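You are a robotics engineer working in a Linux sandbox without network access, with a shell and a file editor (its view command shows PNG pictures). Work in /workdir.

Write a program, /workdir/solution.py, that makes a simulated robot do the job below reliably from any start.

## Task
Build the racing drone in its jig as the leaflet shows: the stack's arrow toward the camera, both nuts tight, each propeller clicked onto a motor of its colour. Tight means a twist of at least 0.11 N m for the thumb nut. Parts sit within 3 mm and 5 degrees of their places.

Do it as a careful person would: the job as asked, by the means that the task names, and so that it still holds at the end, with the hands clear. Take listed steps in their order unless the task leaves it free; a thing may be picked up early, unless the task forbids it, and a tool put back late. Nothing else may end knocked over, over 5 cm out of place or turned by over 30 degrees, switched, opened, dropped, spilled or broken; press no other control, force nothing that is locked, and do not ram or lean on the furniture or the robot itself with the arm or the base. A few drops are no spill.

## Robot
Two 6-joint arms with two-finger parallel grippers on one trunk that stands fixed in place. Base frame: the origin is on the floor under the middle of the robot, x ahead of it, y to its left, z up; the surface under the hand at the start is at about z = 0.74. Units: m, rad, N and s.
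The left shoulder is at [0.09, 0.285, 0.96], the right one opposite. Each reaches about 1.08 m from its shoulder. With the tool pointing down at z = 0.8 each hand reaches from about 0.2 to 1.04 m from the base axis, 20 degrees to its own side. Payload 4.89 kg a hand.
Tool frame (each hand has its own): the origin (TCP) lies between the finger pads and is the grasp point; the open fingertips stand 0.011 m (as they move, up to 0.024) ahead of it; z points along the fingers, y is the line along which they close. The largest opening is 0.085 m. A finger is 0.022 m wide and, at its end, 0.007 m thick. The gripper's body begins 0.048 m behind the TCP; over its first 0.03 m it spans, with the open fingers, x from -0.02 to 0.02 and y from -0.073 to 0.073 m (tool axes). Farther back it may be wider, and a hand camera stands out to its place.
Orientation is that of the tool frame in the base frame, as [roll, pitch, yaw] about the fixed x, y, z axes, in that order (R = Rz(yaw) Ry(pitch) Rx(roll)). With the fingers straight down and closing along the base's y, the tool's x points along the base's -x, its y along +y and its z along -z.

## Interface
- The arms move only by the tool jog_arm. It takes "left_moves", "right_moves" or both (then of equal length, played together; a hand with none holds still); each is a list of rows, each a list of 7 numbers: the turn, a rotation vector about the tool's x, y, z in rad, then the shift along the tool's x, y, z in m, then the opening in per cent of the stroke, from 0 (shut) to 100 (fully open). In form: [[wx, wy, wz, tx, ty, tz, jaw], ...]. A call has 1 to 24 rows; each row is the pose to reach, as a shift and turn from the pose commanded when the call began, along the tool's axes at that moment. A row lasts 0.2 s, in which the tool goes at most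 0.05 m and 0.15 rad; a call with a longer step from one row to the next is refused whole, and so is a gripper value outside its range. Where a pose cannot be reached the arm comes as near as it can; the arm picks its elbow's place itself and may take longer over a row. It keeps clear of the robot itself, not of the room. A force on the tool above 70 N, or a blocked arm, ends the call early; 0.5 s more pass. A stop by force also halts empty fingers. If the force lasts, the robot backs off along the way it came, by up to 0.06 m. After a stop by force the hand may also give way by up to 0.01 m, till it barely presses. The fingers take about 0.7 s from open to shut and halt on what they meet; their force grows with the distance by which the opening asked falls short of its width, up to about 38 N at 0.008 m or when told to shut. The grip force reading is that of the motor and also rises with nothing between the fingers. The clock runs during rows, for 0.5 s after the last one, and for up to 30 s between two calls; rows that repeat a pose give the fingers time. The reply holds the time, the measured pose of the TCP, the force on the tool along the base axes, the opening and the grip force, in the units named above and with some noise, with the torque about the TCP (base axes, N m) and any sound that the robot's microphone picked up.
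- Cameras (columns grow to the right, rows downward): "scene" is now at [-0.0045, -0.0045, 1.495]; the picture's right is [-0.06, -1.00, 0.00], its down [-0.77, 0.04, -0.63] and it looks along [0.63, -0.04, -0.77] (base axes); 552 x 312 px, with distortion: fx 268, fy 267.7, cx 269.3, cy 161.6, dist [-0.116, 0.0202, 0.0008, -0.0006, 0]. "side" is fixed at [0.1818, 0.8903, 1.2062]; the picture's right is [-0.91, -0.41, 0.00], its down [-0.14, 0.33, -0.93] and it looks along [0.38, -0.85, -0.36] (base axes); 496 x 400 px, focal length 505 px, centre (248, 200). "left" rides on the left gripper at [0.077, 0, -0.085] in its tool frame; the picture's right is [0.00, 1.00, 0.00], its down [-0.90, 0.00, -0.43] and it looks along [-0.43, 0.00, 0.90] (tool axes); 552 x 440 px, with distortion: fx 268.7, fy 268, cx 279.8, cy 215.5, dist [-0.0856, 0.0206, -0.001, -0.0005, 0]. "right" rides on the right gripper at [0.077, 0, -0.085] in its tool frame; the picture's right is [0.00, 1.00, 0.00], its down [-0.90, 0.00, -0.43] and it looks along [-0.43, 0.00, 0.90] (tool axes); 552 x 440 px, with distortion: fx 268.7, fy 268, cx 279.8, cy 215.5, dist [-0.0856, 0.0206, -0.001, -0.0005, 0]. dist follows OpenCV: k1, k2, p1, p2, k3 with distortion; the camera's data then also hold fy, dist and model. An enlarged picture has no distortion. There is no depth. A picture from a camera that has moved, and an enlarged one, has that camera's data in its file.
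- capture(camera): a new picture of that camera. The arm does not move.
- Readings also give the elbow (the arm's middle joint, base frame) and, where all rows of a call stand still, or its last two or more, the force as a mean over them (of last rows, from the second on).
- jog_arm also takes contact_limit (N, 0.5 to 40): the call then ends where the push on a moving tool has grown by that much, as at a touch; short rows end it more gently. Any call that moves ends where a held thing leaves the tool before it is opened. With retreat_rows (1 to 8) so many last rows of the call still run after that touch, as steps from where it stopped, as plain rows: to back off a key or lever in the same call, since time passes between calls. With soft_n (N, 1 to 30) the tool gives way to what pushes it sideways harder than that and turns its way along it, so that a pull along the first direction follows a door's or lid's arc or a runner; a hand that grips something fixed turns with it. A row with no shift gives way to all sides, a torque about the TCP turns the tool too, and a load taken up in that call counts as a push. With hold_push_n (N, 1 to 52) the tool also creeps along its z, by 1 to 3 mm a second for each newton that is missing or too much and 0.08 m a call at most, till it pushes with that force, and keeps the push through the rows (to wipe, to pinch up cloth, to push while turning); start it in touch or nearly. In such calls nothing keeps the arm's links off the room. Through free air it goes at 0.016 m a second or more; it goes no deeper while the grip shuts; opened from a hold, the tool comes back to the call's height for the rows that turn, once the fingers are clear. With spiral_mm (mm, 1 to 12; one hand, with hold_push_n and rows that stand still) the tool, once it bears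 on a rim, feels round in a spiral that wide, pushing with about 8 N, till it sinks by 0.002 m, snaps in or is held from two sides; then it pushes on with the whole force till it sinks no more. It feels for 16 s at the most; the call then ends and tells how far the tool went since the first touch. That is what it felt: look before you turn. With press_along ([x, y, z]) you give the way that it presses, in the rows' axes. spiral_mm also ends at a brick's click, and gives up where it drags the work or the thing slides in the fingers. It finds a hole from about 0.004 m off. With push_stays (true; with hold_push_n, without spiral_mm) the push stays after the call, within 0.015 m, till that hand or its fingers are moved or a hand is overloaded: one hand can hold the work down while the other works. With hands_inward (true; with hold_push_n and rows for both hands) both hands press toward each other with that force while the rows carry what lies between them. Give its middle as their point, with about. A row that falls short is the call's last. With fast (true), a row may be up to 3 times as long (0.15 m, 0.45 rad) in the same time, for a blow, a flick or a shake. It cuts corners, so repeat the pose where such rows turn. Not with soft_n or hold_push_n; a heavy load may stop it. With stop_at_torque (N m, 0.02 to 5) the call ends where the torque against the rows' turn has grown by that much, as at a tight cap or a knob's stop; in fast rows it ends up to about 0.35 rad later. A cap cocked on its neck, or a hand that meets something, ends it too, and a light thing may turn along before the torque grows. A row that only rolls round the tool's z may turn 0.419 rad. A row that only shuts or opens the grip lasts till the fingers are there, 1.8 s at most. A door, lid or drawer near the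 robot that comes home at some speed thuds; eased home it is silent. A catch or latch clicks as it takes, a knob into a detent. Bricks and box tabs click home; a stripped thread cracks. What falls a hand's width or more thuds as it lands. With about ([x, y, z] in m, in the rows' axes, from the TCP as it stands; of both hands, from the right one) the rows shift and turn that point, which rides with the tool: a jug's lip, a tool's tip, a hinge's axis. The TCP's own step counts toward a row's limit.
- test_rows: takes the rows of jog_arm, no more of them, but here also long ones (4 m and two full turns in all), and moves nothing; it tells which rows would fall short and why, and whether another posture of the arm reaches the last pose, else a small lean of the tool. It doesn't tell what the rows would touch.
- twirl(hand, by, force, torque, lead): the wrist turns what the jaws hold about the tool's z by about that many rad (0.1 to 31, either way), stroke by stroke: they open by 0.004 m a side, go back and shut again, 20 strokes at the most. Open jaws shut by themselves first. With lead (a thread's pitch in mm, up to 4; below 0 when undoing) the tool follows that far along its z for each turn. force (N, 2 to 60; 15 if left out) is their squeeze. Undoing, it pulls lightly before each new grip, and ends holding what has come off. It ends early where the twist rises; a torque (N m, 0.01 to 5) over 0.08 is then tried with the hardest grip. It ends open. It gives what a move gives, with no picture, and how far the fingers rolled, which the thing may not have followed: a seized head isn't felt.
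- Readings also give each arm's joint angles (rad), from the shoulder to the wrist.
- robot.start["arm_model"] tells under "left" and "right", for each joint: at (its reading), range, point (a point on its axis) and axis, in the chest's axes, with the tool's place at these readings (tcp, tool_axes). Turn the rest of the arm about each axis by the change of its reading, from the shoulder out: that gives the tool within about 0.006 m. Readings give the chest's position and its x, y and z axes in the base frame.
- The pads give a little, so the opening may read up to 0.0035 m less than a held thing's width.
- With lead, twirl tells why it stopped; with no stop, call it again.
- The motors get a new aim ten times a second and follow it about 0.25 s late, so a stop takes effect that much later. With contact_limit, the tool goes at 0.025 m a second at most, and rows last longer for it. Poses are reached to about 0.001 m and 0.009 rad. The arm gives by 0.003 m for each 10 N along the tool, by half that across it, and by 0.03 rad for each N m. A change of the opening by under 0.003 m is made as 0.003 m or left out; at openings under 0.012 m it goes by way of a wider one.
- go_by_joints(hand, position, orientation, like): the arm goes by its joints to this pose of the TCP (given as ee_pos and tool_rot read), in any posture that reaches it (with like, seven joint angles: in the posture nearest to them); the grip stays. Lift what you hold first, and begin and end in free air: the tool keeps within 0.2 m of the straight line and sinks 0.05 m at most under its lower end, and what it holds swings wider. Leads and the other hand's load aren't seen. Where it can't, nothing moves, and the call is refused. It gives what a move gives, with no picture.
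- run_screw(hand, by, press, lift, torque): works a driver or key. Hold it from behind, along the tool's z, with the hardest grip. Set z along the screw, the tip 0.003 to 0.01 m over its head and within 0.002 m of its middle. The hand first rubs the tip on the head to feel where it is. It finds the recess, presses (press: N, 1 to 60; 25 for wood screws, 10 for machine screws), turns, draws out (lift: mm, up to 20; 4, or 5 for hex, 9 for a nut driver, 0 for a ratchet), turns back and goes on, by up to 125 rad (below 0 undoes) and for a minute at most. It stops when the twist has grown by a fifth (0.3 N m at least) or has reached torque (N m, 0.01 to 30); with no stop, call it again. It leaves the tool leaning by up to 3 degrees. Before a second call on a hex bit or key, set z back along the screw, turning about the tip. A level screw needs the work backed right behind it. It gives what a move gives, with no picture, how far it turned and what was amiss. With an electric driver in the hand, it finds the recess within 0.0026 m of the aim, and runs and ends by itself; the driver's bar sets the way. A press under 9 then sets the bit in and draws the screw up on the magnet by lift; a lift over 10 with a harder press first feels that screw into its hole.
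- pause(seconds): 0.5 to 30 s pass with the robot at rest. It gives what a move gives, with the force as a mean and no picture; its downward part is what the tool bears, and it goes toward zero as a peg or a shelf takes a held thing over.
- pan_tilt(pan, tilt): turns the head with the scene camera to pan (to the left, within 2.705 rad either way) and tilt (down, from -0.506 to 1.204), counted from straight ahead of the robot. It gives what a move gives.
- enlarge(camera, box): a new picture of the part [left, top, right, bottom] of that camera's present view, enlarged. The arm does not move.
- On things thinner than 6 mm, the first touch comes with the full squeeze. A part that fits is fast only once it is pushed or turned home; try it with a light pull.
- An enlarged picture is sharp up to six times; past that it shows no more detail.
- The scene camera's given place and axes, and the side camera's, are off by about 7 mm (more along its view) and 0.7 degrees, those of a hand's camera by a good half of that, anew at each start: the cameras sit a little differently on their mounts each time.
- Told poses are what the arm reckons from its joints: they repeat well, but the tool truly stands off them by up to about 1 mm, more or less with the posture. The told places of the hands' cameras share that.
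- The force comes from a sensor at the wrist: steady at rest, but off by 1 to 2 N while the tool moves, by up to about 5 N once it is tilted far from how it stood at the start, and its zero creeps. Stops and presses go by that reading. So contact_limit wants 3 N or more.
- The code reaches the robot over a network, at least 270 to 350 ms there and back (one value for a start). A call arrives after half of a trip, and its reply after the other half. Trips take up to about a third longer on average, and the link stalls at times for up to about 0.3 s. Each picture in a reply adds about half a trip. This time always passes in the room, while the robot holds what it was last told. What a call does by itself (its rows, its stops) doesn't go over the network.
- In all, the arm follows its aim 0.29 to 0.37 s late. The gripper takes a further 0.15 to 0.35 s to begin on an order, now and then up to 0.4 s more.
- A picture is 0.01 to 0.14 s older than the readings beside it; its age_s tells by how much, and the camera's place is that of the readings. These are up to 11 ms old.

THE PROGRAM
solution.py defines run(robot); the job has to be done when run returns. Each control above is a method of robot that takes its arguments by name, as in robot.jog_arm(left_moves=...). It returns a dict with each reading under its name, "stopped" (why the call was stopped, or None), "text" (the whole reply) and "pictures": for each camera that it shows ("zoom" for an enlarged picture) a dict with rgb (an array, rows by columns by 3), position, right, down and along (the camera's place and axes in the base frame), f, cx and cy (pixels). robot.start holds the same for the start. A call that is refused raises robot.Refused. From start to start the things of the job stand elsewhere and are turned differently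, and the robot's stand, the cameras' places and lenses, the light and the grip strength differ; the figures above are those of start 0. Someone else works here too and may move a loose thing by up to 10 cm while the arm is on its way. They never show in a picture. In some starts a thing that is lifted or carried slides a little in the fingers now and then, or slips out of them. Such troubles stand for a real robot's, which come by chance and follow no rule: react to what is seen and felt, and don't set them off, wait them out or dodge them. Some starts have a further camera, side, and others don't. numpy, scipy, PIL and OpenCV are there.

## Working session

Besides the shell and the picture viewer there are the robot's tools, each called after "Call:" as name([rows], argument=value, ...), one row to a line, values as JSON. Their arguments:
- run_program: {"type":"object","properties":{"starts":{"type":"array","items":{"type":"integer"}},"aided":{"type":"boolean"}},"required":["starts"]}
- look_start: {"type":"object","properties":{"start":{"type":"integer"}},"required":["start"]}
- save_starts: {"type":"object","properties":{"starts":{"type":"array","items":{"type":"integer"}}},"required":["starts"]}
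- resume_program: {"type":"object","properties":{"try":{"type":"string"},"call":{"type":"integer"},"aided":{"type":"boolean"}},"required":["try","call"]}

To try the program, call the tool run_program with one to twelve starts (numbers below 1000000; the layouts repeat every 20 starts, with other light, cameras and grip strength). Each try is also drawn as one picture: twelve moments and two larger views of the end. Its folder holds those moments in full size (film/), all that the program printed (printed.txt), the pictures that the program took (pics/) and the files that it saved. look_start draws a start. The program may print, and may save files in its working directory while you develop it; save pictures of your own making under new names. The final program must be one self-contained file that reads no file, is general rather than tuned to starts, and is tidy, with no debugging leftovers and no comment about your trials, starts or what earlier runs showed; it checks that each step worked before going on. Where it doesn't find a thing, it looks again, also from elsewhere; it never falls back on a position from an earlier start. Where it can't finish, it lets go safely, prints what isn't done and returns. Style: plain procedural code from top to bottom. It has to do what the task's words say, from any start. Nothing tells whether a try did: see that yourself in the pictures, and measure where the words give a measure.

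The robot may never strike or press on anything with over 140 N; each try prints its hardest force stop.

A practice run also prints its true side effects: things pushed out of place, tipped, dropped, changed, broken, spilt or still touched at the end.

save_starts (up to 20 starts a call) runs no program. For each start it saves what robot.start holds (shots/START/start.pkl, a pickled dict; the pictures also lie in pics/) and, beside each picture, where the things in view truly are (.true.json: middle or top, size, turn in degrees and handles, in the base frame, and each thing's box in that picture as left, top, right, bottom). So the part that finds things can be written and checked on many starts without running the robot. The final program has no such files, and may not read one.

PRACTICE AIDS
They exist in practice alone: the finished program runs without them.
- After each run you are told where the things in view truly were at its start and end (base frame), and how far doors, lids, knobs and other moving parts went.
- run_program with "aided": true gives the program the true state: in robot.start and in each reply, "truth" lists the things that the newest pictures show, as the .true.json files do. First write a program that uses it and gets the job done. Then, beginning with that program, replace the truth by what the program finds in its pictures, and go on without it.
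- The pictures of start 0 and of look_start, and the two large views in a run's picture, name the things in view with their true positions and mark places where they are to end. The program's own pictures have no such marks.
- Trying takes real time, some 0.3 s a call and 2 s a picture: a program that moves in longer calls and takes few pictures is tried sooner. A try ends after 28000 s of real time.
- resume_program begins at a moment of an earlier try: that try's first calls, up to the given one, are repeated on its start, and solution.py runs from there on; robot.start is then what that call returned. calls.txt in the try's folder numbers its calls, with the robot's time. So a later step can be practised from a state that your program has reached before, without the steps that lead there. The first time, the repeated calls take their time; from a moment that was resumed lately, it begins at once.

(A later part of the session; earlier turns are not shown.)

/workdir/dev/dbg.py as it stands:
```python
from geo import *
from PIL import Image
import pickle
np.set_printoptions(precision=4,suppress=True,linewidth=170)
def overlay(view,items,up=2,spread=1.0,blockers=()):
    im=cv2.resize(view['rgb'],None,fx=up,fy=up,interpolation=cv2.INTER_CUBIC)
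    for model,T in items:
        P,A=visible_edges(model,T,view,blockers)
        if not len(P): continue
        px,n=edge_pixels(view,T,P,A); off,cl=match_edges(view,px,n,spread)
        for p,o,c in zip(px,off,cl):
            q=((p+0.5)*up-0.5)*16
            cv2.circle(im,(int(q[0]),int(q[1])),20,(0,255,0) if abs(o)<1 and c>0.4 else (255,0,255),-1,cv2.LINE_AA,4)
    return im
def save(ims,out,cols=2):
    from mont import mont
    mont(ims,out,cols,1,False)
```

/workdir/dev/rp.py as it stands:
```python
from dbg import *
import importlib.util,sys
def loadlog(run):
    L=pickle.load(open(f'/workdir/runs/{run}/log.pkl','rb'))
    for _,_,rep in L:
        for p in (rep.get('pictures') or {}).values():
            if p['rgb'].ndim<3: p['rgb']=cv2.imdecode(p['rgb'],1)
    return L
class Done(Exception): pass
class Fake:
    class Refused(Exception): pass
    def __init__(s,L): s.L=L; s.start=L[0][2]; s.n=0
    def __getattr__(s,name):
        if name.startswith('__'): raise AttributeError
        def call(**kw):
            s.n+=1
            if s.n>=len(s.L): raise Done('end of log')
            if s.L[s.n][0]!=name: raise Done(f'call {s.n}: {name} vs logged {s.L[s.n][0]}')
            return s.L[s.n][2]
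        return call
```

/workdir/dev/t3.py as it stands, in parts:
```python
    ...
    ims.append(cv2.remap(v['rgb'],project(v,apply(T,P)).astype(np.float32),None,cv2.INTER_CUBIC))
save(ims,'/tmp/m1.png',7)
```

Call:
run_program(starts=[6,5,0])

```text
start 6: the program ran to its end; ended at 150 s after 67 calls; force stops 0; side effects: none; picture: runs/008_start6/film.png
truly, at the start (base frame, m): red motor arm middle [0.338, 0.15, 0.756], turned 74.0 degrees; blue motor arm middle [0.401, 0.379, 0.756], turned -143.0 degrees; red motor arm middle [0.712, 0.343, 0.756], turned -118.0 degrees; blue motor arm middle [0.467, 0.201, 0.756], turned -50.0 degrees; mid plate middle [0.611, -0.358, 0.766], turned 42.0 degrees; top plate middle [0.677, -0.298, 0.754], turned -152.0 degrees; flight stack middle [0.356, 0.006, 0.746], turned -131.0 degrees; flight camera middle [0.586, 0.124, 0.751], turned -59.0 degrees; red racing propeller middle [0.367, -0.305, 0.761], turned 94.0 degrees; blue racing propeller middle [0.455, -0.305, 0.761], turned 87.0 degrees; red racing propeller middle [0.411, -0.305, 0.761], turned 92.0 degrees; blue racing propeller middle [0.499, -0.305, 0.761], turned 90.0 degrees; thumb nut middle [0.514, -0.201, 0.746], turned -50.0 degrees; thumb nut middle [0.656, 0.088, 0.746], turned -21.0 degrees; plate rest middle [0.636, -0.321, 0.746], turned -62.0 degrees; racing drone leaflet middle [0.816, -0.001, 0.873], turned -90.0 degrees
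truly, at the end (base frame, m): red motor arm middle [0.338, 0.15, 0.756], turned 74.0 degrees; blue motor arm middle [0.401, 0.379, 0.756], turned -143.0 degrees; red motor arm middle [0.712, 0.343, 0.756], turned -118.0 degrees; blue motor arm middle [0.382, 0.034, 0.751], turned -90.0 degrees; mid plate middle [0.611, -0.358, 0.766], turned 42.0 degrees; top plate middle [0.677, -0.298, 0.754], turned -152.0 degrees; flight stack middle [0.356, 0.006, 0.746], turned -131.0 degrees; flight camera middle [0.586, 0.124, 0.751], turned -59.0 degrees; red racing propeller middle [0.367, -0.305, 0.761], turned 94.0 degrees; blue racing propeller middle [0.455, -0.305, 0.761], turned 87.0 degrees; red racing propeller middle [0.411, -0.305, 0.761], turned 92.0 degrees; blue racing propeller middle [0.499, -0.305, 0.761], turned 90.0 degrees; thumb nut middle [0.514, -0.201, 0.746], turned -50.0 degrees; thumb nut middle [0.656, 0.088, 0.746], turned -21.0 degrees; propeller stand middle [0.433, -0.305, 0.751], turned -90.0 degrees; plate rest middle [0.636, -0.321, 0.746], turned -62.0 degrees
 0.7535]
[8 22s] fix [ -5.57  -1.7    5.89   1.3    0.61   2.72 527.19 -35.   752.57  -3.55] rms 0.43
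[15 35s] jig left 0.87 0.94 [-0.0018  0.0034  0.0025  0.5245 -0.0324  0.7545]
[18 44s] jig left 0.92 0.96 [ 0.002  -0.001   0.0026  0.5284 -0.0373  0.7545]
[20 50s] jig left 0.87 0.91 [ 0.0019  0.0025  0.0027  0.5296 -0.031   0.7534]
[20 50s] fix [ -1.75  -1.06   0.33  -2.96  -2.27   1.77 527.22 -34.15 752.     2.06] rms 0.31
[24 56s] seen red arm [(0.95, 0.317, 0.078), (0.94, 0.747, 0.412)]
[24 56s] seen blue arm [(0.93, 0.418, 0.261), (0.86, 0.462, 0.425)]
[24 56s] seen mid plate [(0.76, 0.608, -0.356)]
[24 56s] seen stack [(0.89, 0.357, 0.006)]
[24 56s] seen camera [(0.91, 0.59, 0.128)]
[24 56s] seen top plate [(0.99, 0.678, -0.299)]
[24 56s] seen nut [(0.99, 0.655, 0.089), (0.97, 0.515, -0.201)]
[24 56s] seen red propeller [(0.99, 0.367, -0.305), (0.98, 0.411, -0.305)]
[24 56s] seen blue propeller [(0.98, 0.455, -0.305), (0.96, 0.499, -0.305)]
[26 74s] spot blue arm 0.84 [ 0.0003  0.     -0.8736  0.4181  0.2604  0.7398]
[26 74s] take left cost 0.6 gap 0.005 [ 0.    -0.     0.     0.094  0.     0.025]
[30 80s] in hand 0.69 [-1.1 81.4  3.8  0.1  0.5  6.6] open 0.0121
   [32] jog_arm stopped=stopped in row 9 (left hand): the held thing left the tool; the commanded pose is now the measured one | ['stopped in row 9 (left hand): the held thing left the tool; the commanded pose is now the measured one']
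[32 86s] LOST blue arm [0.4586 0.0102 0.843 ] 0.0
[36 91s] spot blue arm 0.59 [-0.0003 -0.0001 -1.6096  0.3963  0.1093  0.741 ]
[38 97s] spot blue arm 0.57 [-0.0568 -0.1717 -1.5639  0.4008  0.1104  0.7467]
[40 100s] spot blue arm 0 None
[42 103s] spot blue arm 0.61 [ 0.0494 -0.0894 -1.5779  0.3992  0.1121  0.7439]
[44 108s] spot blue arm 0 None
[46 110s] spot blue arm 0.54 [ 0.      0.     -1.5644  0.3994  0.1143  0.74  ]
[48 115s] spot blue arm 0.55 [-0.1428 -0.1166 -1.6205  0.4003  0.1096  0.7467]
[50 118s] spot blue arm 0 None
[52 122s] spot blue arm 0 None
[54 125s] spot blue arm 0.62 [ 0.1362 -0.1991 -2.4985  0.4569  0.4202  0.7393]
[57 132s] spot blue arm 0 None
[59 134s] spot blue arm 0.52 [-0.0953 -0.2562  2.8018  0.513  -0.0512  0.7369]
[61 138s] spot blue arm 0.54 [-0.0585 -0.0112 -1.8113  0.4199  0.1038  0.7363]
[63 143s] spot blue arm 0.46 [-0.1997  0.066  -2.6903  0.6181 -0.2791  0.7351]
[65 147s] spot blue arm 0 None
[67 150s] spot blue arm 0 None
[67 150s] Not finished: the blue arm was not found
real 359 from 07:04:53 cpu 33 sim 149.5 calls 67

start 5: the program ran to its end; ended at 813 s after 364 calls; force stops 0; side effects: none; picture: runs/008_start5/film.png
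truly, at the start (base frame, m): red motor arm middle [0.544, 0.3, 0.756], turned 162.0 degrees; blue motor arm middle [0.392, 0.153, 0.756], turned 90.0 degrees; red motor arm middle [0.351, 0.316, 0.756], turned -167.0 degrees; blue motor arm middle [0.447, 0.161, 0.756], turned 96.0 degrees; mid plate middle [0.579, -0.368, 0.766], turned -180.0 degrees; top plate middle [0.664, -0.371, 0.754], turned -180.0 degrees; flight stack middle [0.321, 0.164, 0.746], turned -90.0 degrees; flight camera middle [0.551, 0.15, 0.751], turned -93.0 degrees; red racing propeller middle [0.347, -0.412, 0.761], turned 109.0 degrees; blue racing propeller middle [0.432, -0.39, 0.761], turned 102.0 degrees; red racing propeller middle [0.39, -0.401, 0.761], turned 107.0 degrees; blue racing propeller middle [0.475, -0.379, 0.761], turned 105.0 degrees; thumb nut middle [0.471, 0.059, 0.746], turned -59.0 degrees; thumb nut middle [0.569, -0.263, 0.746], turned 85.0 degrees; racing drone leaflet middle [0.712, -0.04, 0.873], turned -91.0 degrees; bottom plate middle [0.472, -0.085, 0.776], turned -90.0 degrees
truly, at the end (base frame, m): red motor arm middle [0.531, -0.139, 0.772], turned -45.0 degrees; blue motor arm middle [0.423, -0.139, 0.772], turned -135.0 degrees; red motor arm middle [0.424, -0.03, 0.772], turned 134.0 degrees; blue motor arm middle [0.532, -0.031, 0.772], turned 45.0 degrees; mid plate middle [0.474, -0.086, 0.776], turned -90.0 degrees; top plate middle [0.477, -0.086, 0.793], turned 90.0 degrees; flight stack middle [0.477, -0.086, 0.77], turned -90.0 degrees; flight camera middle [0.413, -0.086, 0.775], turned -90.0 degrees; red racing propeller middle [0.347, -0.412, 0.761], turned 109.0 degrees; blue racing propeller middle [0.432, -0.39, 0.761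], turned 102.0 degrees; red racing propeller middle [0.39, -0.401, 0.761], turned 107.0 degrees; blue racing propeller middle [0.475, -0.379, 0.761], turned 105.0 degrees; thumb nut middle [0.471, 0.059, 0.746], turned -59.0 degrees; thumb nut middle [0.437, -0.085, 0.798], turned 57.0 degrees; bottom plate middle [0.472, -0.085, 0.777], turned -90.0 degrees; propeller stand middle [0.411, -0.396, 0.751], turned -75.0 degrees
99 [-0.4 -0.4 -2.  -0.2  0.9  0.5]
[315 554s] anchor bottom plate 0.71 [ 1.8 -1.1 -1.9 -0.6 -0.6  0.5]
[318 558s] in hand 0.93 [ 4.5 -6.  -0.   0.   0.1  0.1] open 0.0176
[318 558s] miss [[-0.04, -0.21, 0.44]] tilt 0.004
   [319] jog_arm stopped=stopped in row 9 (right hand): the force on the tool changed by as much as was asked; the commanded pose now lies on the row's line, as far along as the tool got | ["stopped in row 9 (right hand): the force on the tool changed by as much as was asked; the commanded pose now lies on the row's line, as far along as the tool got"]
[319 560s] lowered to 3.5 [ 0.6 -0.1 -0.1] open 0.0176
[321 563s] lowered to 1.7 [-0.6  1.4  4.8] open 0.0176
[323 566s] lowered to 1.7 [-2.1 -1.3 10.2] open 0.0176
[325 631s] twirl [ 0.4368 -0.0864  0.8226] ['t: 631.4', 'fingers rolled: 18.326', 'strokes: 7'] [-0.1  0.   0.7]
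[326 693s] twirl [ 0.4375 -0.0865  0.8224] ['t: 692.7', 'fingers rolled: 15.708', 'strokes: 6'] [-0.8  0.4  0.3]
   [327] twirl stopped=the twist at the wrist rose to the torque asked for | ['fingers rolled: 4.363', 'strokes: 4', 'stopped: the twist at the wrist rose to the torque asked for']
[327 730s] twirl [ 0.4378 -0.086   0.8219] ['t: 729.7', 'fingers rolled: 4.363', 'strokes: 4', 'stopped: the twist at the wrist rose to the torque asked for'] [-0.4 -0.1  0.6]
[331 734s] seated? nut 0.91 [-1.3  0.5  2.9] [-0.007  0.005  0.025]
[333 738s] spot nut 0.61 [ 0.2449 -0.1432 -2.2964  0.4632 -0.0906  0.7429]
[336 747s] spot nut 0.8 [-0.     -0.      0.9471  0.4528 -0.0878  0.74  ]
[339 756s] spot nut 0.58 [ 0.094  -0.1083  0.8834  0.455  -0.0884  0.7425]
[341 759s] spot nut 0.81 [ 0.013  -0.1455  0.5801  0.4498 -0.0848  0.7511]
[344 770s] spot nut 0.54 [ 0.1273  0.1481  2.2447  0.4504 -0.0912  0.7415]
[346 774s] spot nut 0.74 [ 0.1784 -0.0859  0.2625  0.447  -0.0835  0.7527]
[348 777s] spot nut 0.58 [-0.0278 -0.2753 -2.3893  0.4533 -0.0936  0.7399]
[350 780s] spot nut 0.72 [ 0.     -0.     -1.4613  0.4509 -0.0883  0.74  ]
[353 790s] spot nut 0.55 [ 0.122   0.191   0.7839  0.445  -0.1003  0.741 ]
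[355 794s] spot nut 0.79 [-0.     -0.      0.6328  0.4527 -0.0841  0.74  ]
[358 804s] spot nut 0.45 [-0.0003  0.2236  1.7318  0.4428 -0.1022  0.7425]
[360 808s] spot nut 0.62 [ 0.     -0.     -1.8808  0.4494 -0.0884  0.7401]
[362 810s] spot nut 0 None
[364 813s] spot nut 0.79 [-0.     -0.      0.633   0.4637 -0.0873  0.7402]
[364 813s] Not finished: the nut could not be picked up
real 2869 from 07:04:54 cpu 66 sim 812.8 calls 364

start 0: the program ran to its end; ended at 614 s after 321 calls; force stops 0; side effects: none; picture: runs/008_start0/film.png
truly, at the start (base frame, m): red motor arm middle [0.447, 0.276, 0.756], turned 100.0 degrees; blue motor arm middle [0.572, 0.277, 0.756], turned 79.0 degrees; red motor arm middle [0.647, 0.276, 0.756], turned 74.0 degrees; blue motor arm middle [0.612, 0.168, 0.756], turned 179.0 degrees; mid plate middle [0.748, -0.232, 0.766], turned 155.0 degrees; top plate middle [0.823, -0.233, 0.754], turned 152.0 degrees; flight stack middle [0.731, 0.32, 0.746], turned -130.0 degrees; flight camera middle [0.731, 0.41, 0.751], turned -21.0 degrees; red racing propeller middle [0.491, -0.209, 0.761], turned 84.0 degrees; blue racing propeller middle [0.578, -0.224, 0.761], turned 77.0 degrees; red racing propeller middle [0.535, -0.217, 0.761], turned 82.0 degrees; blue racing propeller middle [0.621, -0.232, 0.761], turned 80.0 degrees; thumb nut middle [0.499, 0.175, 0.746], turned -96.0 degrees; thumb nut middle [0.581, -0.322, 0.746], turned -139.0 degrees; bottom plate middle [0.621, 0.015, 0.776], turned -90.0 degrees; propeller stand middle [0.556, -0.221, 0.751], turned -100.0 degrees
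truly, at the end (base frame, m): red motor arm middle [0.573, 0.069, 0.771], turned 135.0 degrees; blue motor arm middle [0.573, -0.039, 0.771], turned -135.0 degrees; red motor arm middle [0.681, -0.039, 0.771], turned -45.0 degrees; blue motor arm middle [0.681, 0.07, 0.771], turned 46.0 degrees; mid plate middle [0.625, 0.016, 0.775], turned -90.0 degrees; top plate middle [0.628, 0.016, 0.794], turned 89.0 degrees; flight stack middle [0.628, 0.015, 0.77], turned -90.0 degrees; flight camera middle [0.564, 0.015, 0.775], turned -90.0 degrees; red racing propeller middle [0.491, -0.209, 0.761], turned 84.0 degrees; blue racing propeller middle [0.578, -0.224, 0.761], turned 77.0 degrees; red racing propeller middle [0.535, -0.217, 0.761], turned 82.0 degrees; blue racing propeller middle [0.621, -0.232, 0.761], turned 80.0 degrees; thumb nut middle [0.499, 0.175, 0.746], turned -96.0 degrees; thumb nut middle [0.581, -0.322, 0.746], turned -139.0 degrees; propeller stand middle [0.556, -0.221, 0.751], turned -100.0 degrees; plate rest middle [0.782, -0.212, 0.746], turned -117.0 degrees
was asked; the commanded pose now lies on the row's line, as far along as the tool got | ["stopped in row 4 (right hand): the force on the tool changed by as much as was asked; the commanded pose now lies on the row's line, as far along as the tool got"]
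[260 480s] lowered to 4.1 [1.1 0.4 1.9] open 0.044
[262 483s] lowered to 4.0 [-0.3 -0.7  9.1] open 0.044
[266 487s] anchor mid plate 0.82 [-0.2 -0.3  0.3 -0.   0.3  0.4]
[266 487s] anchor bottom plate 0.7 [-0.  -0.1  1.2  0.   0.4  0.4]
[269 491s] in hand 0.79 [-0.  -3.4  0.2  0.1  0.   0.2] open 0.044
[269 491s] miss [[0.03, 0.35, -0.52], [0.02, 0.03, -0.38]] tilt 0.004
   [270] jog_arm stopped=stopped in row 9 (right hand): the force on the tool changed by as much as was asked; the commanded pose now lies on the row's line, as far along as the tool got | ["stopped in row 9 (right hand): the force on the tool changed by as much as was asked; the commanded pose now lies on the row's line, as far along as the tool got"]
[270 495s] lowered to 3.7 [0.5 0.1 1. ] open 0.044
[272 498s] lowered to 2.6 [-0.9 -0.7  6.9] open 0.044
[274 501s] lowered to 1.9 [-1.8 -1.  10.2] open 0.044
[279 507s] seated? top plate 0.69 [-0.5 -0.4  3.5] [-0.005  0.037 -0.004]
[282 518s] spot top plate 0 None
[284 522s] spot top plate 0.69 [-0.1104  0.0497 -3.1229  0.7279  0.0189  0.7456]
[286 526s] spot top plate 0 None
[288 529s] spot top plate 0.76 [ 0.1555  0.2635 -3.1159  0.6348  0.0231  0.7454]
[291 539s] spot top plate 0 None
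[294 549s] spot top plate 0.71 [-0.2516  0.1819 -2.3497  0.7062  0.074   0.7414]
[296 556s] spot top plate 0 None
[299 563s] spot top plate 0.81 [-0.0301 -0.2236  1.6074  0.6837 -0.0204  0.7444]
[302 573s] spot top plate 0.42 [ 0.2827 -0.0049 -1.5876  0.674   0.0295  0.7497]
[304 578s] spot top plate 0.61 [ 0.0241  0.2599 -2.2804  0.6969  0.073   0.7454]
[306 582s] spot top plate 0 None
[308 584s] spot top plate 0.74 [-0.1649 -0.0622  0.8068  0.5687 -0.0131  0.7454]
[310 591s] spot top plate 0 None
[313 598s] spot top plate 0.55 [-0.1676  0.0455  0.5799  0.5878 -0.0165  0.7451]
[315 601s] spot top plate 0.64 [ 0.2023 -0.0283  0.8294  0.6978  0.0729  0.745 ]
[317 605s] spot top plate 0.67 [ 0.0486 -0.235   2.4168  0.5862  0.0436  0.7447]
[319 609s] spot top plate 0.67 [ 0.0022  0.3859  2.1667  0.6948 -0.0257  0.742 ]
[321 613s] spot top plate 0.81 [-0.0696 -0.1725  3.0421  0.6586  0.0575  0.7493]
[321 613s] Not finished: the top plate could not be picked up
real 2038 from 07:04:54 cpu 61 sim 613.0 calls 321
```

```bash
cd /workdir/runs; cat > ../dev/lg.sh <<'E'
#!/bin/bash
# lg.sh run from to
awk -v a=${2:-0} -v b=${3:-99999} '{ if (match($0,/\[[0-9]+/)) n=substr($0,RSTART+1,RLENGTH-1)+0; if (n>=a && n<=b) print }' /workdir/runs/$1/printed.txt | grep -v "force on the tool changed" | sed 's/  */ /g' | cut -c1-170
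E
chmod +x ../dev/lg.sh; ../dev/lg.sh 008_start5 25 318
```

```text
[26 72s] spot blue arm 0.87 [-0.0003 0. 1.5715 0.3918 0.0751 0.7402]
[26 72s] take left cost 0.7 gap 0.005 [ 0. -0. 0. 0.094 0. 0.025]
[30 79s] in hand 0.92 [-0.5 33.3 -3.3 0.8 -0.4 2.2] open 0.0119
[34 89s] anchor bottom plate 0.95 [ 0.2 -0.1 0.5 0.2 0.2 -0.2]
[37 92s] in hand 0.73 [ 0.4 22.3 2. -0.3 0. -0.2] open 0.0119
[37 92s] miss [[0.51, -1.23, -0.34], [0.54, -1.25, -0.74]] tilt 0.021
[39 95s] in hand 0.82 [-1.4 0.5 -0.5 -0. -0. 0. ] open 0.0119
[39 95s] miss [[-0.28, -0.39, 0.58], [-0.25, -0.42, 0.56]] tilt 0.001
[40 98s] lowered to 1.1 [-1.6 -0.6 3.8] open 0.0119
[42 101s] lowered to -0.5 [-0.2 -0.7 3.8] open 0.0119
[46 106s] seated? blue arm 0.83 [-0.1 -0.3 -0.1] [ 0.001 -0.002 0.001]
[46 106s] done: blue arm
[49 117s] spot red arm 0.93 [-0. -0.0005 2.8183 0.6172 0.2749 0.7395]
[49 117s] take left cost 0.3 gap 0.005 [ 0. -0. 0. 0.094 0. 0.025]
[53 123s] in hand 0.86 [ 0.1 13.2 -2.4 0.3 0. 0.1] open 0.0119
[57 133s] anchor bottom plate 0.91 [-0.8 -0.1 -0.2 -0.3 -0.1 -0. ]
[60 136s] in hand 0.94 [-1.8 1.4 3.6 -0. -0.6 1.2] open 0.0119
[60 136s] miss [[0.45, -1.14, 1.45], [0.5, -1.09, 1.39]] tilt 0.004
[62 139s] in hand 0.9 [-1.4 16.4 0.1 -0.1 -0. 1.4] open 0.0119
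[62 139s] miss [[0.18, 0.35, 1.66], [0.14, 0.31, 1.39]] tilt 0.014
[63 142s] lowered to 1.0 [ 0.5 -0.1 3.6] open 0.0119
[65 145s] lowered to 0.7 [-0.4 0.7 6.1] open 0.0119
[69 150s] seated? red arm 0.9 [0.3 0. 0.7] [ 0.001 0.015 -0.001]
[69 150s] done: red arm
[71 156s] spot blue arm 0.92 [-0.0367 0.0131 1.6667 0.4546 0.0836 0.7426]
[71 156s] take left cost 0.6 gap 0.005 [ 0. -0. 0. 0.094 0. 0.025]
[75 163s] in hand 0.91 [-0.5 8.6 -3.2 0. -0.4 0.6] open 0.0119
[78 168s] anchor bottom plate 0.97 [-0.5 -0.1 -0.5 0.2 -0.2 -0.1]
[81 171s] in hand 0.88 [-1. -2.5 -1. -0.1 0.1 -0.5] open 0.0119
[81 171s] miss [[-0.79, 0.15, -0.12], [-0.82, 0.18, -0.05]] tilt 0.004
[83 173s] in hand 0.89 [ 0.7 -6.7 -1. 0. 0.1 -0.4] open 0.0119
[83 173s] miss [[0.21, 0.02, -0.29], [0.18, 0.04, -0.1]] tilt 0.01
[84 176s] lowered to 0.4 [0.2 0.7 3.7] open 0.0119
[88 181s] seated? blue arm 0.91 [ 0.1 -0.4 0.8] [-0.008 0.011 -0.001]
[88 181s] done: blue arm
[90 185s] spot red arm 0.89 [-0.0005 -0.0004 -2.9134 0.4261 0.3321 0.7391]
[90 185s] take left cost 1.6 gap 0.005 [ 0. -0. 3.142 0.094 0. 0.025]
[94 192s] in hand 0.74 [ 1.5 -0.3 -9.2 -0.5 1.6 0.2] open 0.0119
[97 198s] anchor bottom plate 0.98 [-0.9 -1.1 -0.5 0.2 -0.1 0.2]
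[100 201s] in hand 0.79 [ 0.3 71.8 -7.1 -0.6 0.7 4.7] open 0.0119
[100 201s] miss [[0.13, -1.41, 3.72], [0.21, -1.39, 2.42]] tilt 0.068
[102 204s] in hand 0.77 [ 0.9 -0.7 -2. -0. 0.3 -0.2] open 0.0119
[102 204s] miss [[-0.25, -0.37, 0.31], [-0.17, -0.29, 0.32]] tilt 0.003
[103 207s] lowered to 5.7 [-0.4 -0.2 0. ] open 0.0119
[105 210s] lowered to 3.1 [-2.1 1.3 7.7] open 0.0
[105 210s] LOST red arm [ 0.4108 -0.02 0.7853] 0.0
[109 215s] spot red arm 0.7 [-0.0008 0.0004 2.3946 0.4781 -0.0848 0.7413]
[109 215s] take left cost 14.8 gap 0.002 [ 0. -0. 3.142 0.094 0. 0.025]
[111 220s] touched 9.6 [0.1 0.3 1.5]
[114 224s] spot red arm 0.71 [-0.0003 0.0001 2.4154 0.4796 -0.0826 0.7401]
[114 224s] take left cost 13.4 gap 0.002 [ 0. -0. 3.142 0.094 0. 0.025]
[116 229s] touched 10.4 [ 0.3 -0.4 0.9]
[119 233s] spot red arm 0.74 [-0.0008 0.0003 2.3941 0.4782 -0.0847 0.7415]
[119 233s] take left cost 15.1 gap 0.005 [ 0. -0. 3.142 0.088 0. 0.025]
[121 237s] touched 9.0 [0.7 0.5 1.4]
[124 240s] spot red arm 0.71 [-0.0007 0.0003 2.3933 0.4781 -0.0848 0.741 ]
[124 240s] take left cost 14.7 gap 0.002 [ 0. -0. 3.142 0.088 0. 0.025]
[126 245s] touched 9.6 [-0.3 0.3 1.5]
[130 257s] spot red arm 0.76 [ 0.0005 -0.0001 2.3702 0.4716 -0.0809 0.7438]
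[130 257s] take right cost 16.7 gap 0.002 [ 0. -0. 3.142 0.094 0. 0.025]
[133 268s] touched 6.8 [-0.4 -0.2 1.4]
[137 276s] spot red arm 0.78 [ 0.0146 -0.0079 2.3764 0.4772 -0.0853 0.7515]
[137 276s] take right cost 5.2 gap 0.005 [ 0. -0. 3.142 0.094 0. 0.025]
[142 290s] in hand 0.68 [ 9. -8.1 -2.7 -0.6 -0.3 0.4] open 0.0119
[145 293s] anchor bottom plate 0.96 [-0.6 0.1 -8.1 1.1 0.4 0.2]
[148 297s] in hand 0.71 [ 0.4 -4.3 2.9 0.4 -0.2 0. ] open 0.0119
[148 297s] miss [[0.6, 0.7, -0.64], [0.53, 0.63, -0.5]] tilt 0.007
[150 299s] in hand 0.73 [ 1.5 1.5 1.9 -0.1 -0.2 0.1] open 0.0119
[150 299s] miss [[0.27, 0.38, 0.21], [0.3, 0.4, 0.18]] tilt 0.006
[152 302s] in hand 0.74 [-3.4 55.4 0.9 -1.4 -0.2 6.9] open 0.0119
[152 302s] miss [[0.87, -0.99, 5.43], [0.9, -1.0, 4.4]] tilt 0.054
[154 304s] in hand 0.75 [ -5.5 -13.6 -3.6 0.2 0.4 -2.1] open 0.0119
[154 304s] miss [[-0.11, -0.44, -1.39], [-0.04, -0.38, -1.12]] tilt 0.015
[155 307s] lowered to 1.6 [1.8 0. 4.7] open 0.0119
[157 310s] lowered to -0.6 [-0.7 -0.2 6.5] open 0.0119
[161 315s] seated? red arm 0.9 [-0.1 0.3 -0.2] [ 0.01 0. -0.016]
[161 315s] done: red arm
[163 319s] spot mid plate 0.86 [ 0.0006 0.0014 -1.5817 0.5794 -0.3718 0.752 ]
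[163 319s] take right cost 0.3 gap 0.005 [ 0. -0. 0. 0. 0. 0.016]
[167 327s] in hand 0.76 [-1.6 2.8 4.9 0.2 0.2 -0.3] open 0.0583
 [168] jog_arm stopped=stopped in row 5 (right hand): the held thing left the tool; the commanded pose is now the measured one | ['stopped in row 5 (right hand): the held
[170 332s] spot mid plate 0.85 [ 0.0008 0.0007 -1.6021 0.577 -0.372 0.7518]
[170 332s] take right cost 0.3 gap 0.005 [ 0. -0. 0. 0. 0. 0.016]
[174 340s] in hand 0.79 [-0.4 0. -2.2 0.2 0.2 -0.2] open 0.058
[177 346s] anchor bottom plate 0.83 [-0.5 -0.4 -1.2 -0.1 0.4 0.1]
[180 349s] in hand 0.8 [ 0.9 0.7 -0.4 0.1 -0. -0.2] open 0.058
[180 349s] miss [[0.69, 0.9, 0.45], [0.68, 0.31, 0.41]] tilt 0.002
[182 352s] in hand 0.79 [ 0.1 -3. 0. 0. 0. 0.2] open 0.058
[182 352s] miss [[-0.17, 0.52, 0.53], [-0.17, 0.61, 0.73]] tilt 0.003
[184 354s] in hand 0.79 [ 0.1 -0.4 0. 0. 0. 0. ] open 0.058
[184 354s] miss [[0.12, -0.36, 0.04], [0.12, -0.25, -0.38]] tilt 0.005
[185 357s] lowered to 29.1 [0. 0.3 0.4] open 0.058
[187 360s] lowered to 29.1 [-0.2 -0.1 0.5] open 0.058
[189 362s] lowered to 29.1 [-0.1 0.1 0.3] open 0.058
[193 366s] anchor bottom plate 0.79 [-0.7 -0.1 0.6 0.2 0.2 -0.2]
[196 370s] in hand 0.8 [-0.9 -2.5 -0.7 -0. 0. 0.1] open 0.058
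[196 370s] miss [[0.34, 1.54, 0.11], [0.33, 0.89, 0.03]] tilt 0.002
[198 372s] in hand 0.79 [ 0.2 2. -0.2 -0. -0. -0.2] open 0.058
[198 372s] miss [[0.16, -0.12, -0.19], [0.16, -0.1, -0.41]] tilt 0.003
[199 375s] lowered to 28.9 [ 0.6 -0.2 0.3] open 0.058
[201 378s] lowered to 28.9 [0.7 0.3 1.1] open 0.058
[203 380s] lowered to 28.9 [0.9 0.1 0.6] open 0.058
[207 384s] anchor bottom plate 0.83 [-0.6 -0.5 -0.5 -0. -0. 0.3]
[210 388s] in hand 0.79 [-0.2 -0.5 -0.7 -0. -0. 0.3] open 0.058
[210 388s] miss [[1.05, 1.38, -0.27], [1.03, 0.68, -0.44]] tilt 0.003
[212 391s] in hand 0.8 [ 0.4 1.2 0.1 0. 0. -0.2] open 0.058
[212 391s] miss [[-0.13, -0.26, 0.13], [-0.13, -0.23, -0.14]] tilt 0.003
[213 395s] lowered to -0.3 [ 0. -0.3 0.8] open 0.058
[217 400s] seated? mid plate 0.87 [0.1 0.2 0.6] [-0.002 0.003 0. ]
[217 400s] done: mid plate
[220 408s] spot stack 0.93 [ 0. 0.0002 -0.0108 0.3214 0.1626 0.7401]
[220 408s] take left cost 0.2 gap 0.005 [ 0. -0. 0. 0. 0. 0.024]
[224 414s] in hand 0.89 [-2.2 -4.2 0.4 -1.3 -0.5 -0.3] open 0.0389
[227 420s] anchor mid plate 0.88 [-0.4 -0.5 8.9 -0.8 -0.8 -0.6]
[230 423s] in hand 0.94 [-0.2 -0.9 -0.3 0. -0. -0. ] open 0.0389
[230 423s] miss [[0.76, -0.78, 1.26], [0.98, -1.0, 1.27]] tilt 0.004
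[232 425s] in hand 0.94 [ 0.1 0.1 -0. -0. 0. -0. ] open 0.0389
[232 425s] miss [[0.05, -0.6, 0.24], [0.0, -0.56, 0.23]] tilt 0.004
[234 428s] in hand 0.94 [-0.6 0.5 -0.2 -0. -0. 0. ] open 0.0389
[234 428s] miss [[-0.2, 0.53, -0.13], [-0.25, 0.58, -0.09]] tilt 0.009
[236 430s] in hand 0.95 [ 0.5 -0.3 0.2 0. 0. -0. ] open 0.0389
[236 430s] miss [[0.14, 0.15, -0.05], [0.09, 0.2, -0.07]] tilt 0.004
[237 434s] lowered to 0.5 [-0.1 -0.6 2.8] open 0.0389
[241 438s] seated? stack 0.96 [ 0.5 -0.1 0.3] [-0.001 -0.006 -0. ]
[241 438s] done: stack
[243 442s] spot camera 0.91 [ 0. -0.0001 -0.048 0.556 0.149 0.7402]
[243 442s] take left cost 0.2 gap 0.005 [ 0. -0. 0. -0.003 0. 0.037]
[247 447s] in hand 0.75 [-5.1 0.9 3.1 -1.3 -0.5 -0.2] open 0.022
[250 453s] anchor mid plate 0.77 [-1.1 -0.6 -1.1 -0.1 -0.2 -0. ]
[253 457s] in hand 0.81 [-0.1 -2. -2.7 0.2 -0. -0.3] open 0.022
[253 457s] miss [[0.57, -1.1, 1.6], [0.76, -1.26, 1.6]] tilt 0.002
[255 460s] in hand 0.81 [ 1.2 4.4 0.9 -0.3 0. 0.3] open 0.022
[255 460s] miss [[0.61, -0.17, -0.22], [0.58, -0.14, -0.28]] tilt 0.003
[257 462s] in hand 0.81 [-0.6 -0.4 0.1 -0. -0. 0. ] open 0.022
[257 462s] miss [[-0.71, 0.04, -0.13], [-0.74, 0.06, -0.19]] tilt 0.003
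[259 464s] in hand 0.84 [-0.3 -0.1 0. 0. -0. 0. ] open 0.022
[259 464s] miss [[0.66, -0.16, 0.2], [0.63, -0.13, 0.27]] tilt 0.006
[260 467s] lowered to 11.5 [0.6 0. 1.3] open 0.022
[263 470s] anchor mid plate 0.77 [-1. -0.2 0.3 0. 0.1 0.3]
[266 473s] in hand 0.81 [-1.1 -3.6 -0.4 0.2 -0. -0.2] open 0.022
[266 473s] miss [[0.87, 0.68, -0.16], [0.85, 0.7, -0.02]] tilt 0.008
[268 475s] in hand 0.82 [ 0.4 2.3 0.6 -0.1 0. 0. ] open 0.022
[268 475s] miss [[-0.49, -0.26, -0.1], [-0.52, -0.23, -0.12]] tilt 0.003
[270 478s] in hand 0.82 [ 0.7 1.8 0. -0.2 0. 0.2] open 0.022
[270 478s] miss [[0.25, 0.38, 0.31], [0.21, 0.41, 0.29]] tilt 0.005
[271 480s] lowered to 11.2 [0.9 0.8 1. ] open 0.022
[274 483s] anchor mid plate 0.76 [-0.6 -0.9 -0.2 -0.2 0. -0.2]
[277 487s] in hand 0.82 [ 0.6 -1.9 -1.1 0. -0. 0. ] open 0.022
[277 487s] miss [[0.75, 1.0, -0.33], [0.75, 1.0, -0.15]] tilt 0.007
[279 489s] in hand 0.81 [-0.5 0.8 0.3 -0. -0. 0. ] open 0.022
[279 489s] miss [[-0.11, -0.24, 0.27], [-0.12, -0.24, 0.29]] tilt 0.005
[280 492s] lowered to 8.7 [-2.8 0.1 -0.7] open 0.022
[282 495s] lowered to 0.6 [-1. 0.7 1. ] open 0.022
[286 499s] seated? camera 0.98 [-1.2 -0.5 0.6] [-0.002 -0.002 0.001]
[286 499s] done: camera
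[289 510s] spot top plate 0.9 [-0.0008 -0.0008 -1.5811 0.6636 -0.372 0.7518]
[289 510s] take right cost 0.3 gap 0.005 [ 0. -0. 3.142 0. 0. 0.019]
[293 517s] in hand 0.88 [ 1.8 10.6 -4. -0.4 -0.2 0.3] open 0.0439
[296 524s] anchor mid plate 0.85 [-1.1 -0.4 -6.6 1.4 1. 0.1]
[296 524s] anchor bottom plate 0.89 [-0.1 -0.1 -2.2 0. -0. 0.1]
[299 527s] in hand 0.75 [ 3.6 0.1 -0.8 -0.1 0. -0.2] open 0.0439
[299 527s] miss [[0.74, -0.16, 0.2], [0.74, 0.06, 0.42]] tilt 0.006
[301 529s] in hand 0.74 [ 0. -0.1 -0.1 0.1 -0. 0.1] open 0.0439
[301 529s] miss [[-0.2, 0.23, 0.53], [-0.2, -0.06, 0.11]] tilt 0.006
[302 533s] lowered to 0.1 [-1.5 -0.8 4. ] open 0.0439
[306 537s] seated? top plate 0.75 [-0.6 0. -0.2] [ 0.002 -0.001 0.008]
[306 537s] done: top plate
[308 543s] spot nut 1.0 [ 0.0001 -0. 0.2641 0.5693 -0.2633 0.7391]
[308 543s] take right cost 0.0 gap 0.005 [-0. -0. -0.524 0. 0. 0.028]
[312 549s] in hand 0.95 [-0.7 20.8 -0. 1.2 -0.7 -1.8] open 0.0176
[315 554s] anchor top plate 0.99 [-0.4 -0.4 -2. -0.2 0.9 0.5]
[315 554s] anchor bottom plate 0.71 [ 1.8 -1.1 -1.9 -0.6 -0.6 0.5]
[318 558s] in hand 0.93 [ 4.5 -6. -0. 0. 0.1 0.1] open 0.0176
[318 558s] miss [[-0.04, -0.21, 0.44]] tilt 0.004
```

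View /workdir/runs/008_start6/film.png

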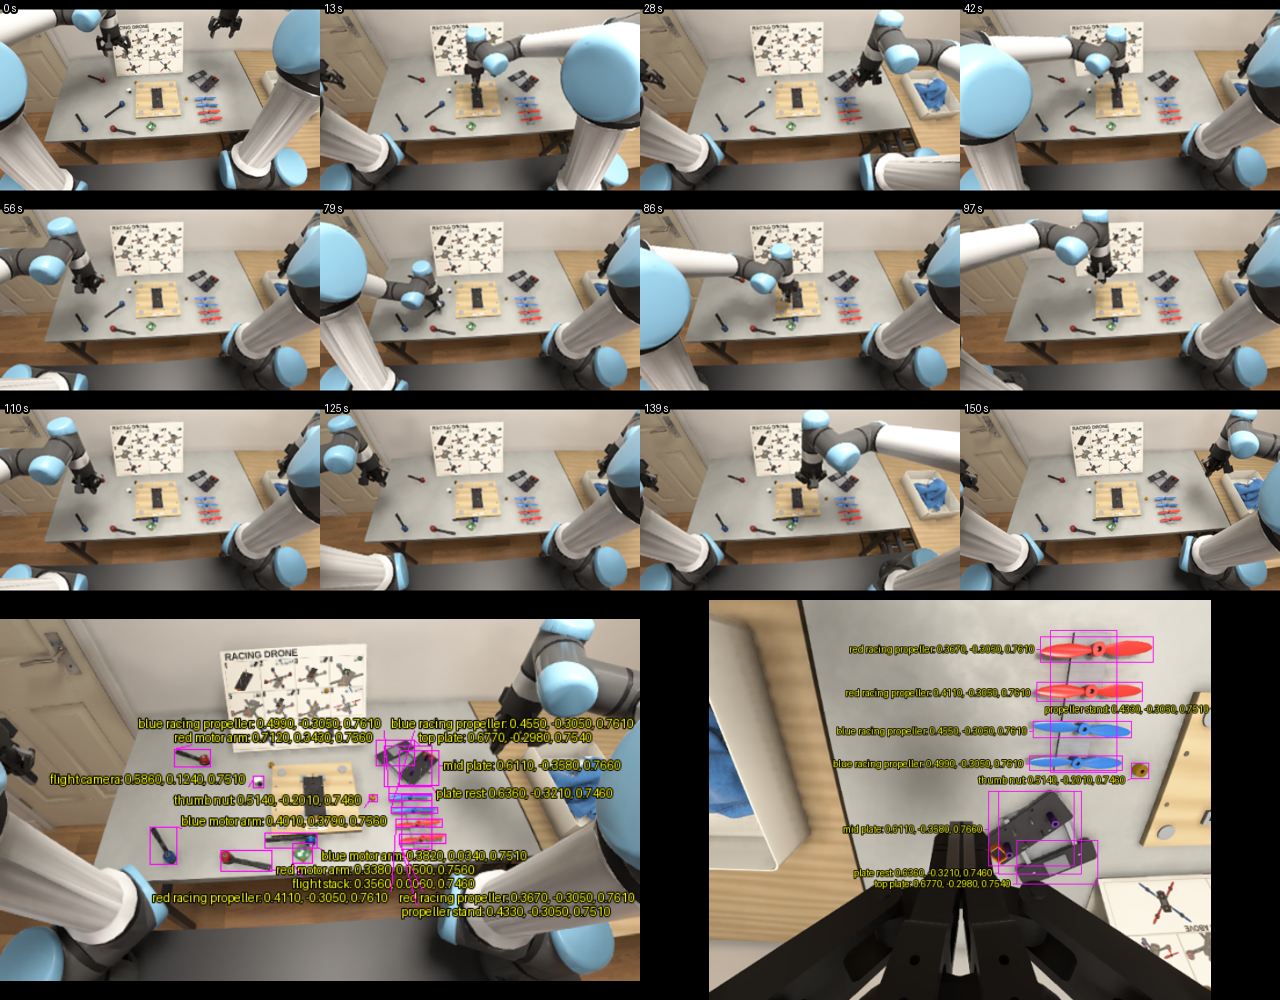

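```bash
cd /workdir/runs; ../dev/lg.sh 008_start0 25 280 | grep -v "anchor\|take\|done" | cut -c1-110; cat > ../dev/pics.py <<'E'
from rp import *
L=loadlog(sys.argv[1]); ims=[]
for n in map(int,sys.argv[3:]):
    while not L[n][2].get('pictures'): n-=1
    im=list(L[n][2]['pictures'].values())[0]['rgb'].copy(); cv2.putText(im,str(n),(4,20),0,0.7,(255,255,0),2); ims.append(im)
save(ims,'/tmp/m1.png',int(sys.argv[2]))
E
cd ../dev; python3 pics.py 008_start6 3 26 30 36; cp /tmp/m1.png /tmp/m2.png; python3 pics.py 008_start5 3 30 53 100 109 152 253
```

```text
[26 72s] spot blue arm 0.92 [-0.0002 0.0001 1.3805 0.5583 0.2017 0.7404]
[30 80s] in hand 0.85 [-5.4 11.9 3.3 0.5 -0.4 0.8] open 0.012
[37 94s] in hand 0.74 [ -1.1 -76.5 2.9 0.5 -0.3 -5. ] open 0.012
[37 94s] miss [[-0.38, -0.39, -3.56], [-0.25, -0.43, -2.07]] tilt 0.079
[39 96s] in hand 0.78 [ 2.7 7.4 0.7 0.2 -0.1 -0.1] open 0.012
[39 96s] miss [[0.41, -0.52, -0.69], [0.36, -0.47, -0.78]] tilt 0.006
[41 98s] in hand 0.86 [ 3.6 29.4 -2.1 -0.1 0.1 1.6] open 0.012
[41 98s] miss [[0.53, 0.39, 2.15], [0.46, 0.47, 1.5]] tilt 0.035
[43 101s] in hand 0.82 [ 3.8 -0.7 2. 0. -0. -0.2] open 0.012
[43 101s] miss [[-0.66, -0.06, -0.85], [-0.62, -0.09, -0.81]] tilt 0.003
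[44 104s] lowered to 0.6 [-0.4 0.7 3.7] open 0.012
[48 109s] seated? blue arm 0.85 [-0.7 -0.5 -0.3] [ 0.003 -0.003 0.005]
[51 118s] spot red arm 0.92 [-0.0001 0.0003 1.2953 0.6268 0.202 0.7404]
[55 126s] in hand 0.91 [ -5.6 -10.3 4.9 0.8 -0.7 -0.8] open 0.012
[61 136s] in hand 0.86 [-0.4 21.8 4.4 -0. -0.2 1.8] open 0.012
[61 136s] miss [[0.54, -0.17, 1.28], [0.55, -0.15, 0.89]] tilt 0.02
[63 138s] in hand 0.82 [-2.3 2.5 -0.8 0. 0. 0.1] open 0.012
[63 138s] miss [[-0.15, 0.22, 0.92], [-0.15, 0.23, 0.76]] tilt 0.009
[64 142s] lowered to 0.9 [ 0.5 -0.7 3.5] open 0.012
[66 145s] lowered to 0.9 [ 0.6 -0.9 3.5] open 0.012
[68 148s] lowered to 0.9 [-0.3 -0.3 4.9] open 0.012
[73 154s] seated? red arm 0.9 [-0.3 0.1 0.8] [-0.005 0.007 -0.001]
[75 160s] spot blue arm 0.86 [-0.0002 -0.0003 3.1298 0.6898 0.1672 0.7404]
[79 167s] in hand 0.84 [-7.1 34.9 5.9 0.9 -0.6 2.9] open 0.012
[86 182s] in hand 0.86 [ -1.6 -59.2 3.7 0.6 -0.2 -5.3] open 0.012
[86 182s] miss [[1.36, -0.39, -3.84], [1.25, -0.33, -2.68]] tilt 0.061
[88 184s] in hand 0.85 [-1.3 65.3 -4.2 -0.4 0.2 5.7] open 0.012
[88 184s] miss [[-0.89, 0.56, 4.63], [-0.83, 0.44, 3.4]] tilt 0.065
[90 187s] in hand 0.88 [ 0.2 -63.4 4.1 0.8 -0.2 -5.4] open 0.012
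[90 187s] miss [[1.15, -0.23, -4.54], [1.04, -0.17, -3.4]] tilt 0.06
[92 189s] in hand 0.82 [ 1.1 75.6 -4. -0.4 0.3 6.6] open 0.012
[92 189s] miss [[-1.06, 0.71, 4.88], [-0.97, 0.56, 3.55]] tilt 0.07
[94 192s] in hand 0.88 [ -1.4 -86.8 3.2 1. -0.3 -7.1] open 0.012
[94 192s] miss [[0.69, 0.09, -5.16], [0.61, 0.07, -3.57]] tilt 0.083
[96 194s] in hand 0.85 [-0.5 69.6 -2.9 -0.4 0.2 5.6] open 0.012
[96 194s] miss [[-0.98, -0.26, 4.48], [-1.0, -0.3, 3.15]] tilt 0.071
[97 198s] lowered to 6.1 [-0.6 0.6 2.1] open 0.012
[99 201s] lowered to 4.4 [-0.6 0.7 0.4] open 0.012
[101 204s] lowered to 4.2 [-3.2 0.6 8.6] open 0.012
[108 212s] in hand 0.89 [ -1.6 -109.4 6.2 1.2 -0.4 -8.9] open 0.012
[108 212s] miss [[1.67, 0.57, -6.88], [1.51, 0.58, -4.87]] tilt 0.106
[110 215s] in hand 0.89 [-1.5 71.2 -3.3 -0.2 0.2 5.8] open 0.012
[110 215s] miss [[-0.68, -0.44, 5.1], [-0.64, -0.55, 3.74]] tilt 0.071
[112 218s] in hand 0.92 [ 1. -2.9 -7.6 -0. 0.5 -0.3] open 0.012
[112 218s] miss [[0.15, 0.73, -1.06], [0.24, 0.63, -0.97]] tilt 0.005
[114 220s] in hand 0.88 [ 1.7 -3.3 -0. -0. 0.1 -0.2] open 0.012
[114 220s] miss [[-0.2, -0.36, 0.55], [-0.23, -0.34, 0.57]] tilt 0.002
[115 224s] lowered to 0.7 [-1.1 0.6 3.2] open 0.012
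[119 228s] seated? blue arm 0.89 [ 0.1 0.2 -0.4] [-0.007 0.005 0.001]
[121 232s] spot red arm 0.9 [-0.0002 -0. 1.7499 0.4619 0.1997 0.7403]
[125 240s] in hand 0.9 [-6. 14.3 7.6 0.7 -0.9 1.1] open 0.012
[131 248s] in hand 0.9 [ 1.1 -0.1 -1. 0. 0.3 -0. ] open 0.012
[131 248s] miss [[1.42, -0.67, 1.11], [1.41, -0.68, 1.03]] tilt 0.006
[133 251s] in hand 0.84 [ 1. 2.7 -1.8 -0. 0.1 0.2] open 0.012
[133 251s] miss [[-0.04, -0.07, -0.14], [-0.02, -0.05, -0.17]] tilt 0.002
[134 254s] lowered to 0.5 [-1. 0.5 3.2] open 0.012
[138 259s] seated? red arm 0.87 [-0. -0.1 0.4] [-0.002 0.011 -0. ]
[142 271s] spot mid plate 0.87 [-0.1351 -0.0736 -2.0047 0.7464 -0.2361 0.7514]
[144 278s] touched 2.4 [-0.2 0.7 0.5]
[150 292s] spot mid plate 0.78 [-0.1358 -0.0741 -2.0199 0.7269 -0.2255 0.7512]
[152 295s] spot mid plate 0.86 [-0.1346 -0.0748 -2.0195 0.7269 -0.2256 0.7516]
[156 303s] in hand 0.73 [-13.9 6.8 0.2 -0.7 -0.1 0.3] open 0.058
[162 314s] in hand 0.76 [ 2.8 -0.3 0.1 0.2 0.1 -0.3] open 0.058
[162 314s] miss [[-0.21, -0.06, -1.47], [-0.21, 0.31, -1.54]] tilt 0.006
[163 318s] lowered to -0.2 [ 0.5 -0.6 2.8] open 0.058
[167 323s] seated? mid plate 0.82 [-0.4 0.6 0.2] [-0.001 0.001 0.004]
[170 332s] spot stack 0.94 [ 0. 0.0002 -0.6997 0.7317 0.3194 0.7397]
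[174 340s] in hand 0.91 [-1.3 3.1 10.9 -1.3 -0.2 0.8] open 0.0392
[180 349s] in hand 0.98 [ 0.5 1.1 -0.4 -0.1 -0. 0.1] open 0.0392
[180 349s] miss [[0.16, -0.32, -0.0], [0.3, -0.46, -0.05]] tilt 0.001
[182 351s] in hand 0.98 [ 0.6 0.5 0.1 -0. 0. 0. ] open 0.0392
[182 351s] miss [[0.36, -0.46, -0.21], [0.24, -0.33, -0.25]] tilt 0.002
[184 354s] in hand 0.98 [-0.1 -0.3 -0.1 0. -0. -0. ] open 0.0392
[184 354s] miss [[-0.54, 0.42, -0.22], [-0.66, 0.54, -0.27]] tilt 0.001
[186 357s] in hand 0.98 [-0.8 -1.2 -0.3 0.1 -0. -0.1] open 0.0392
[186 357s] miss [[0.34, -0.19, 0.05], [0.49, -0.34, 0.26]] tilt 0.009
[187 361s] lowered to -0.1 [0. 0.4 2.2] open 0.0388
[191 366s] seated? stack 0.99 [ 0.7 -0.2 0.6] [ 0. -0.005 -0.005]
[193 370s] spot camera 0.89 [ 0.0001 -0.0001 1.2056 0.734 0.4136 0.7411]
[197 376s] in hand 0.86 [ 2.3 -4.9 4.9 0.4 -0.1 -0.6] open 0.022
[203 386s] in hand 0.92 [ 0.7 3.2 1.2 -0.2 0. 0.2] open 0.022
[203 386s] miss [[0.21, 0.14, 0.13], [0.11, 0.22, 0.08]] tilt 0.002
[204 389s] lowered to 0.4 [-0.6 -0.4 -0.5] open 0.022
[208 394s] seated? camera 0.97 [-0. -0.6 0.5] [-0.001 -0.002 0.002]
[211 404s] spot top plate 0.88 [-0.0003 -0. -2.0532 0.8239 -0.2336 0.7516]
[215 412s] in hand 0.88 [-2.3 29.1 -2.7 -0.5 0.1 -1.3] open 0.044
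[221 422s] in hand 0.8 [ 1.3 -16.6 -3.1 0.1 -0.2 0.9] open 0.044
[221 422s] miss [[0.43, -0.54, -0.58], [0.41, -0.94, 0.73]] tilt 0.017
[223 425s] in hand 0.79 [ 1.3 -18.2 -1.3 -0.4 -0. 0.5] open 0.044
[223 425s] miss [[-0.13, 0.45, 0.21], [-0.15, -0.06, 1.41]] tilt 0.016
[224 428s] lowered to 4.5 [0.2 0. 1.3] open 0.044
[226 431s] lowered to 4.1 [-1. -1. 8.6] open 0.044
[228 434s] lowered to 2.3 [-2.7 -2. 15.5] open 0.044
[235 443s] in hand 0.76 [ 2.1 52.7 0.4 0.5 -0. 0.3] open 0.044
[235 443s] miss [[0.46, -0.98, 2.72], [0.37, -0.66, -1.35]] tilt 0.051
[237 446s] in hand 0.75 [-5.4 -2.5 0.1 0. 0. 0.1] open 0.044
[237 446s] miss [[-0.36, 0.12, 0.38], [-0.35, 0.44, 0.33]] tilt 0.002
[239 448s] in hand 0.75 [ 8.9 26.5 3.4 -0.3 0.1 -1.1] open 0.044
[239 448s] miss [[0.14, 0.66, -0.57], [0.12, 0.57, -2.06]] tilt 0.02
[241 451s] in hand 0.74 [ -8.4 -18.4 -3.9 0.1 -0.1 0.6] open 0.044
[241 451s] miss [[0.26, -0.81, 0.07], [0.25, -1.21, 1.32]] tilt 0.018
[243 453s] in hand 0.76 [ 3.8 -11. -0.2 0.1 -0. 0.5] open 0.044
[243 453s] miss [[0.14, 0.2, 0.11], [0.14, 0.48, 1.1]] tilt 0.013
[244 456s] lowered to 4.2 [-0.4 0. 1.4] open 0.044
[246 460s] lowered to 3.0 [-1.3 -0.6 7.1] open 0.044
[248 462s] lowered to 2.1 [-2.1 -1.1 11.4] open 0.044
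[255 471s] in hand 0.77 [-0.1 45.3 0.5 -0.1 0. 0.3] open 0.044
[255 471s] miss [[-0.25, 0.34, 2.27], [-0.35, 0.12, -1.68]] tilt 0.049
[257 473s] in hand 0.76 [ 2.8 7.9 -0.1 -0.1 -0. -0.3] open 0.044
[257 473s] miss [[0.33, -0.08, -0.26], [0.33, -0.29, -0.67]] tilt 0.007
[258 477s] lowered to 4.2 [1.2 0.3 1.5] open 0.044
[260 480s] lowered to 4.1 [1.1 0.4 1.9] open 0.044
[262 483s] lowered to 4.0 [-0.3 -0.7 9.1] open 0.044
[269 491s] in hand 0.79 [-0. -3.4 0.2 0.1 0. 0.2] open 0.044
[269 491s] miss [[0.03, 0.35, -0.52], [0.02, 0.03, -0.38]] tilt 0.004
[270 495s] lowered to 3.7 [0.5 0.1 1. ] open 0.044
[272 498s] lowered to 2.6 [-0.9 -0.7 6.9] open 0.044
[274 501s] lowered to 1.9 [-1.8 -1. 10.2] open 0.044
[279 507s] seated? top plate 0.69 [-0.5 -0.4 3.5] [-0.005 0.037 -0.004]
```

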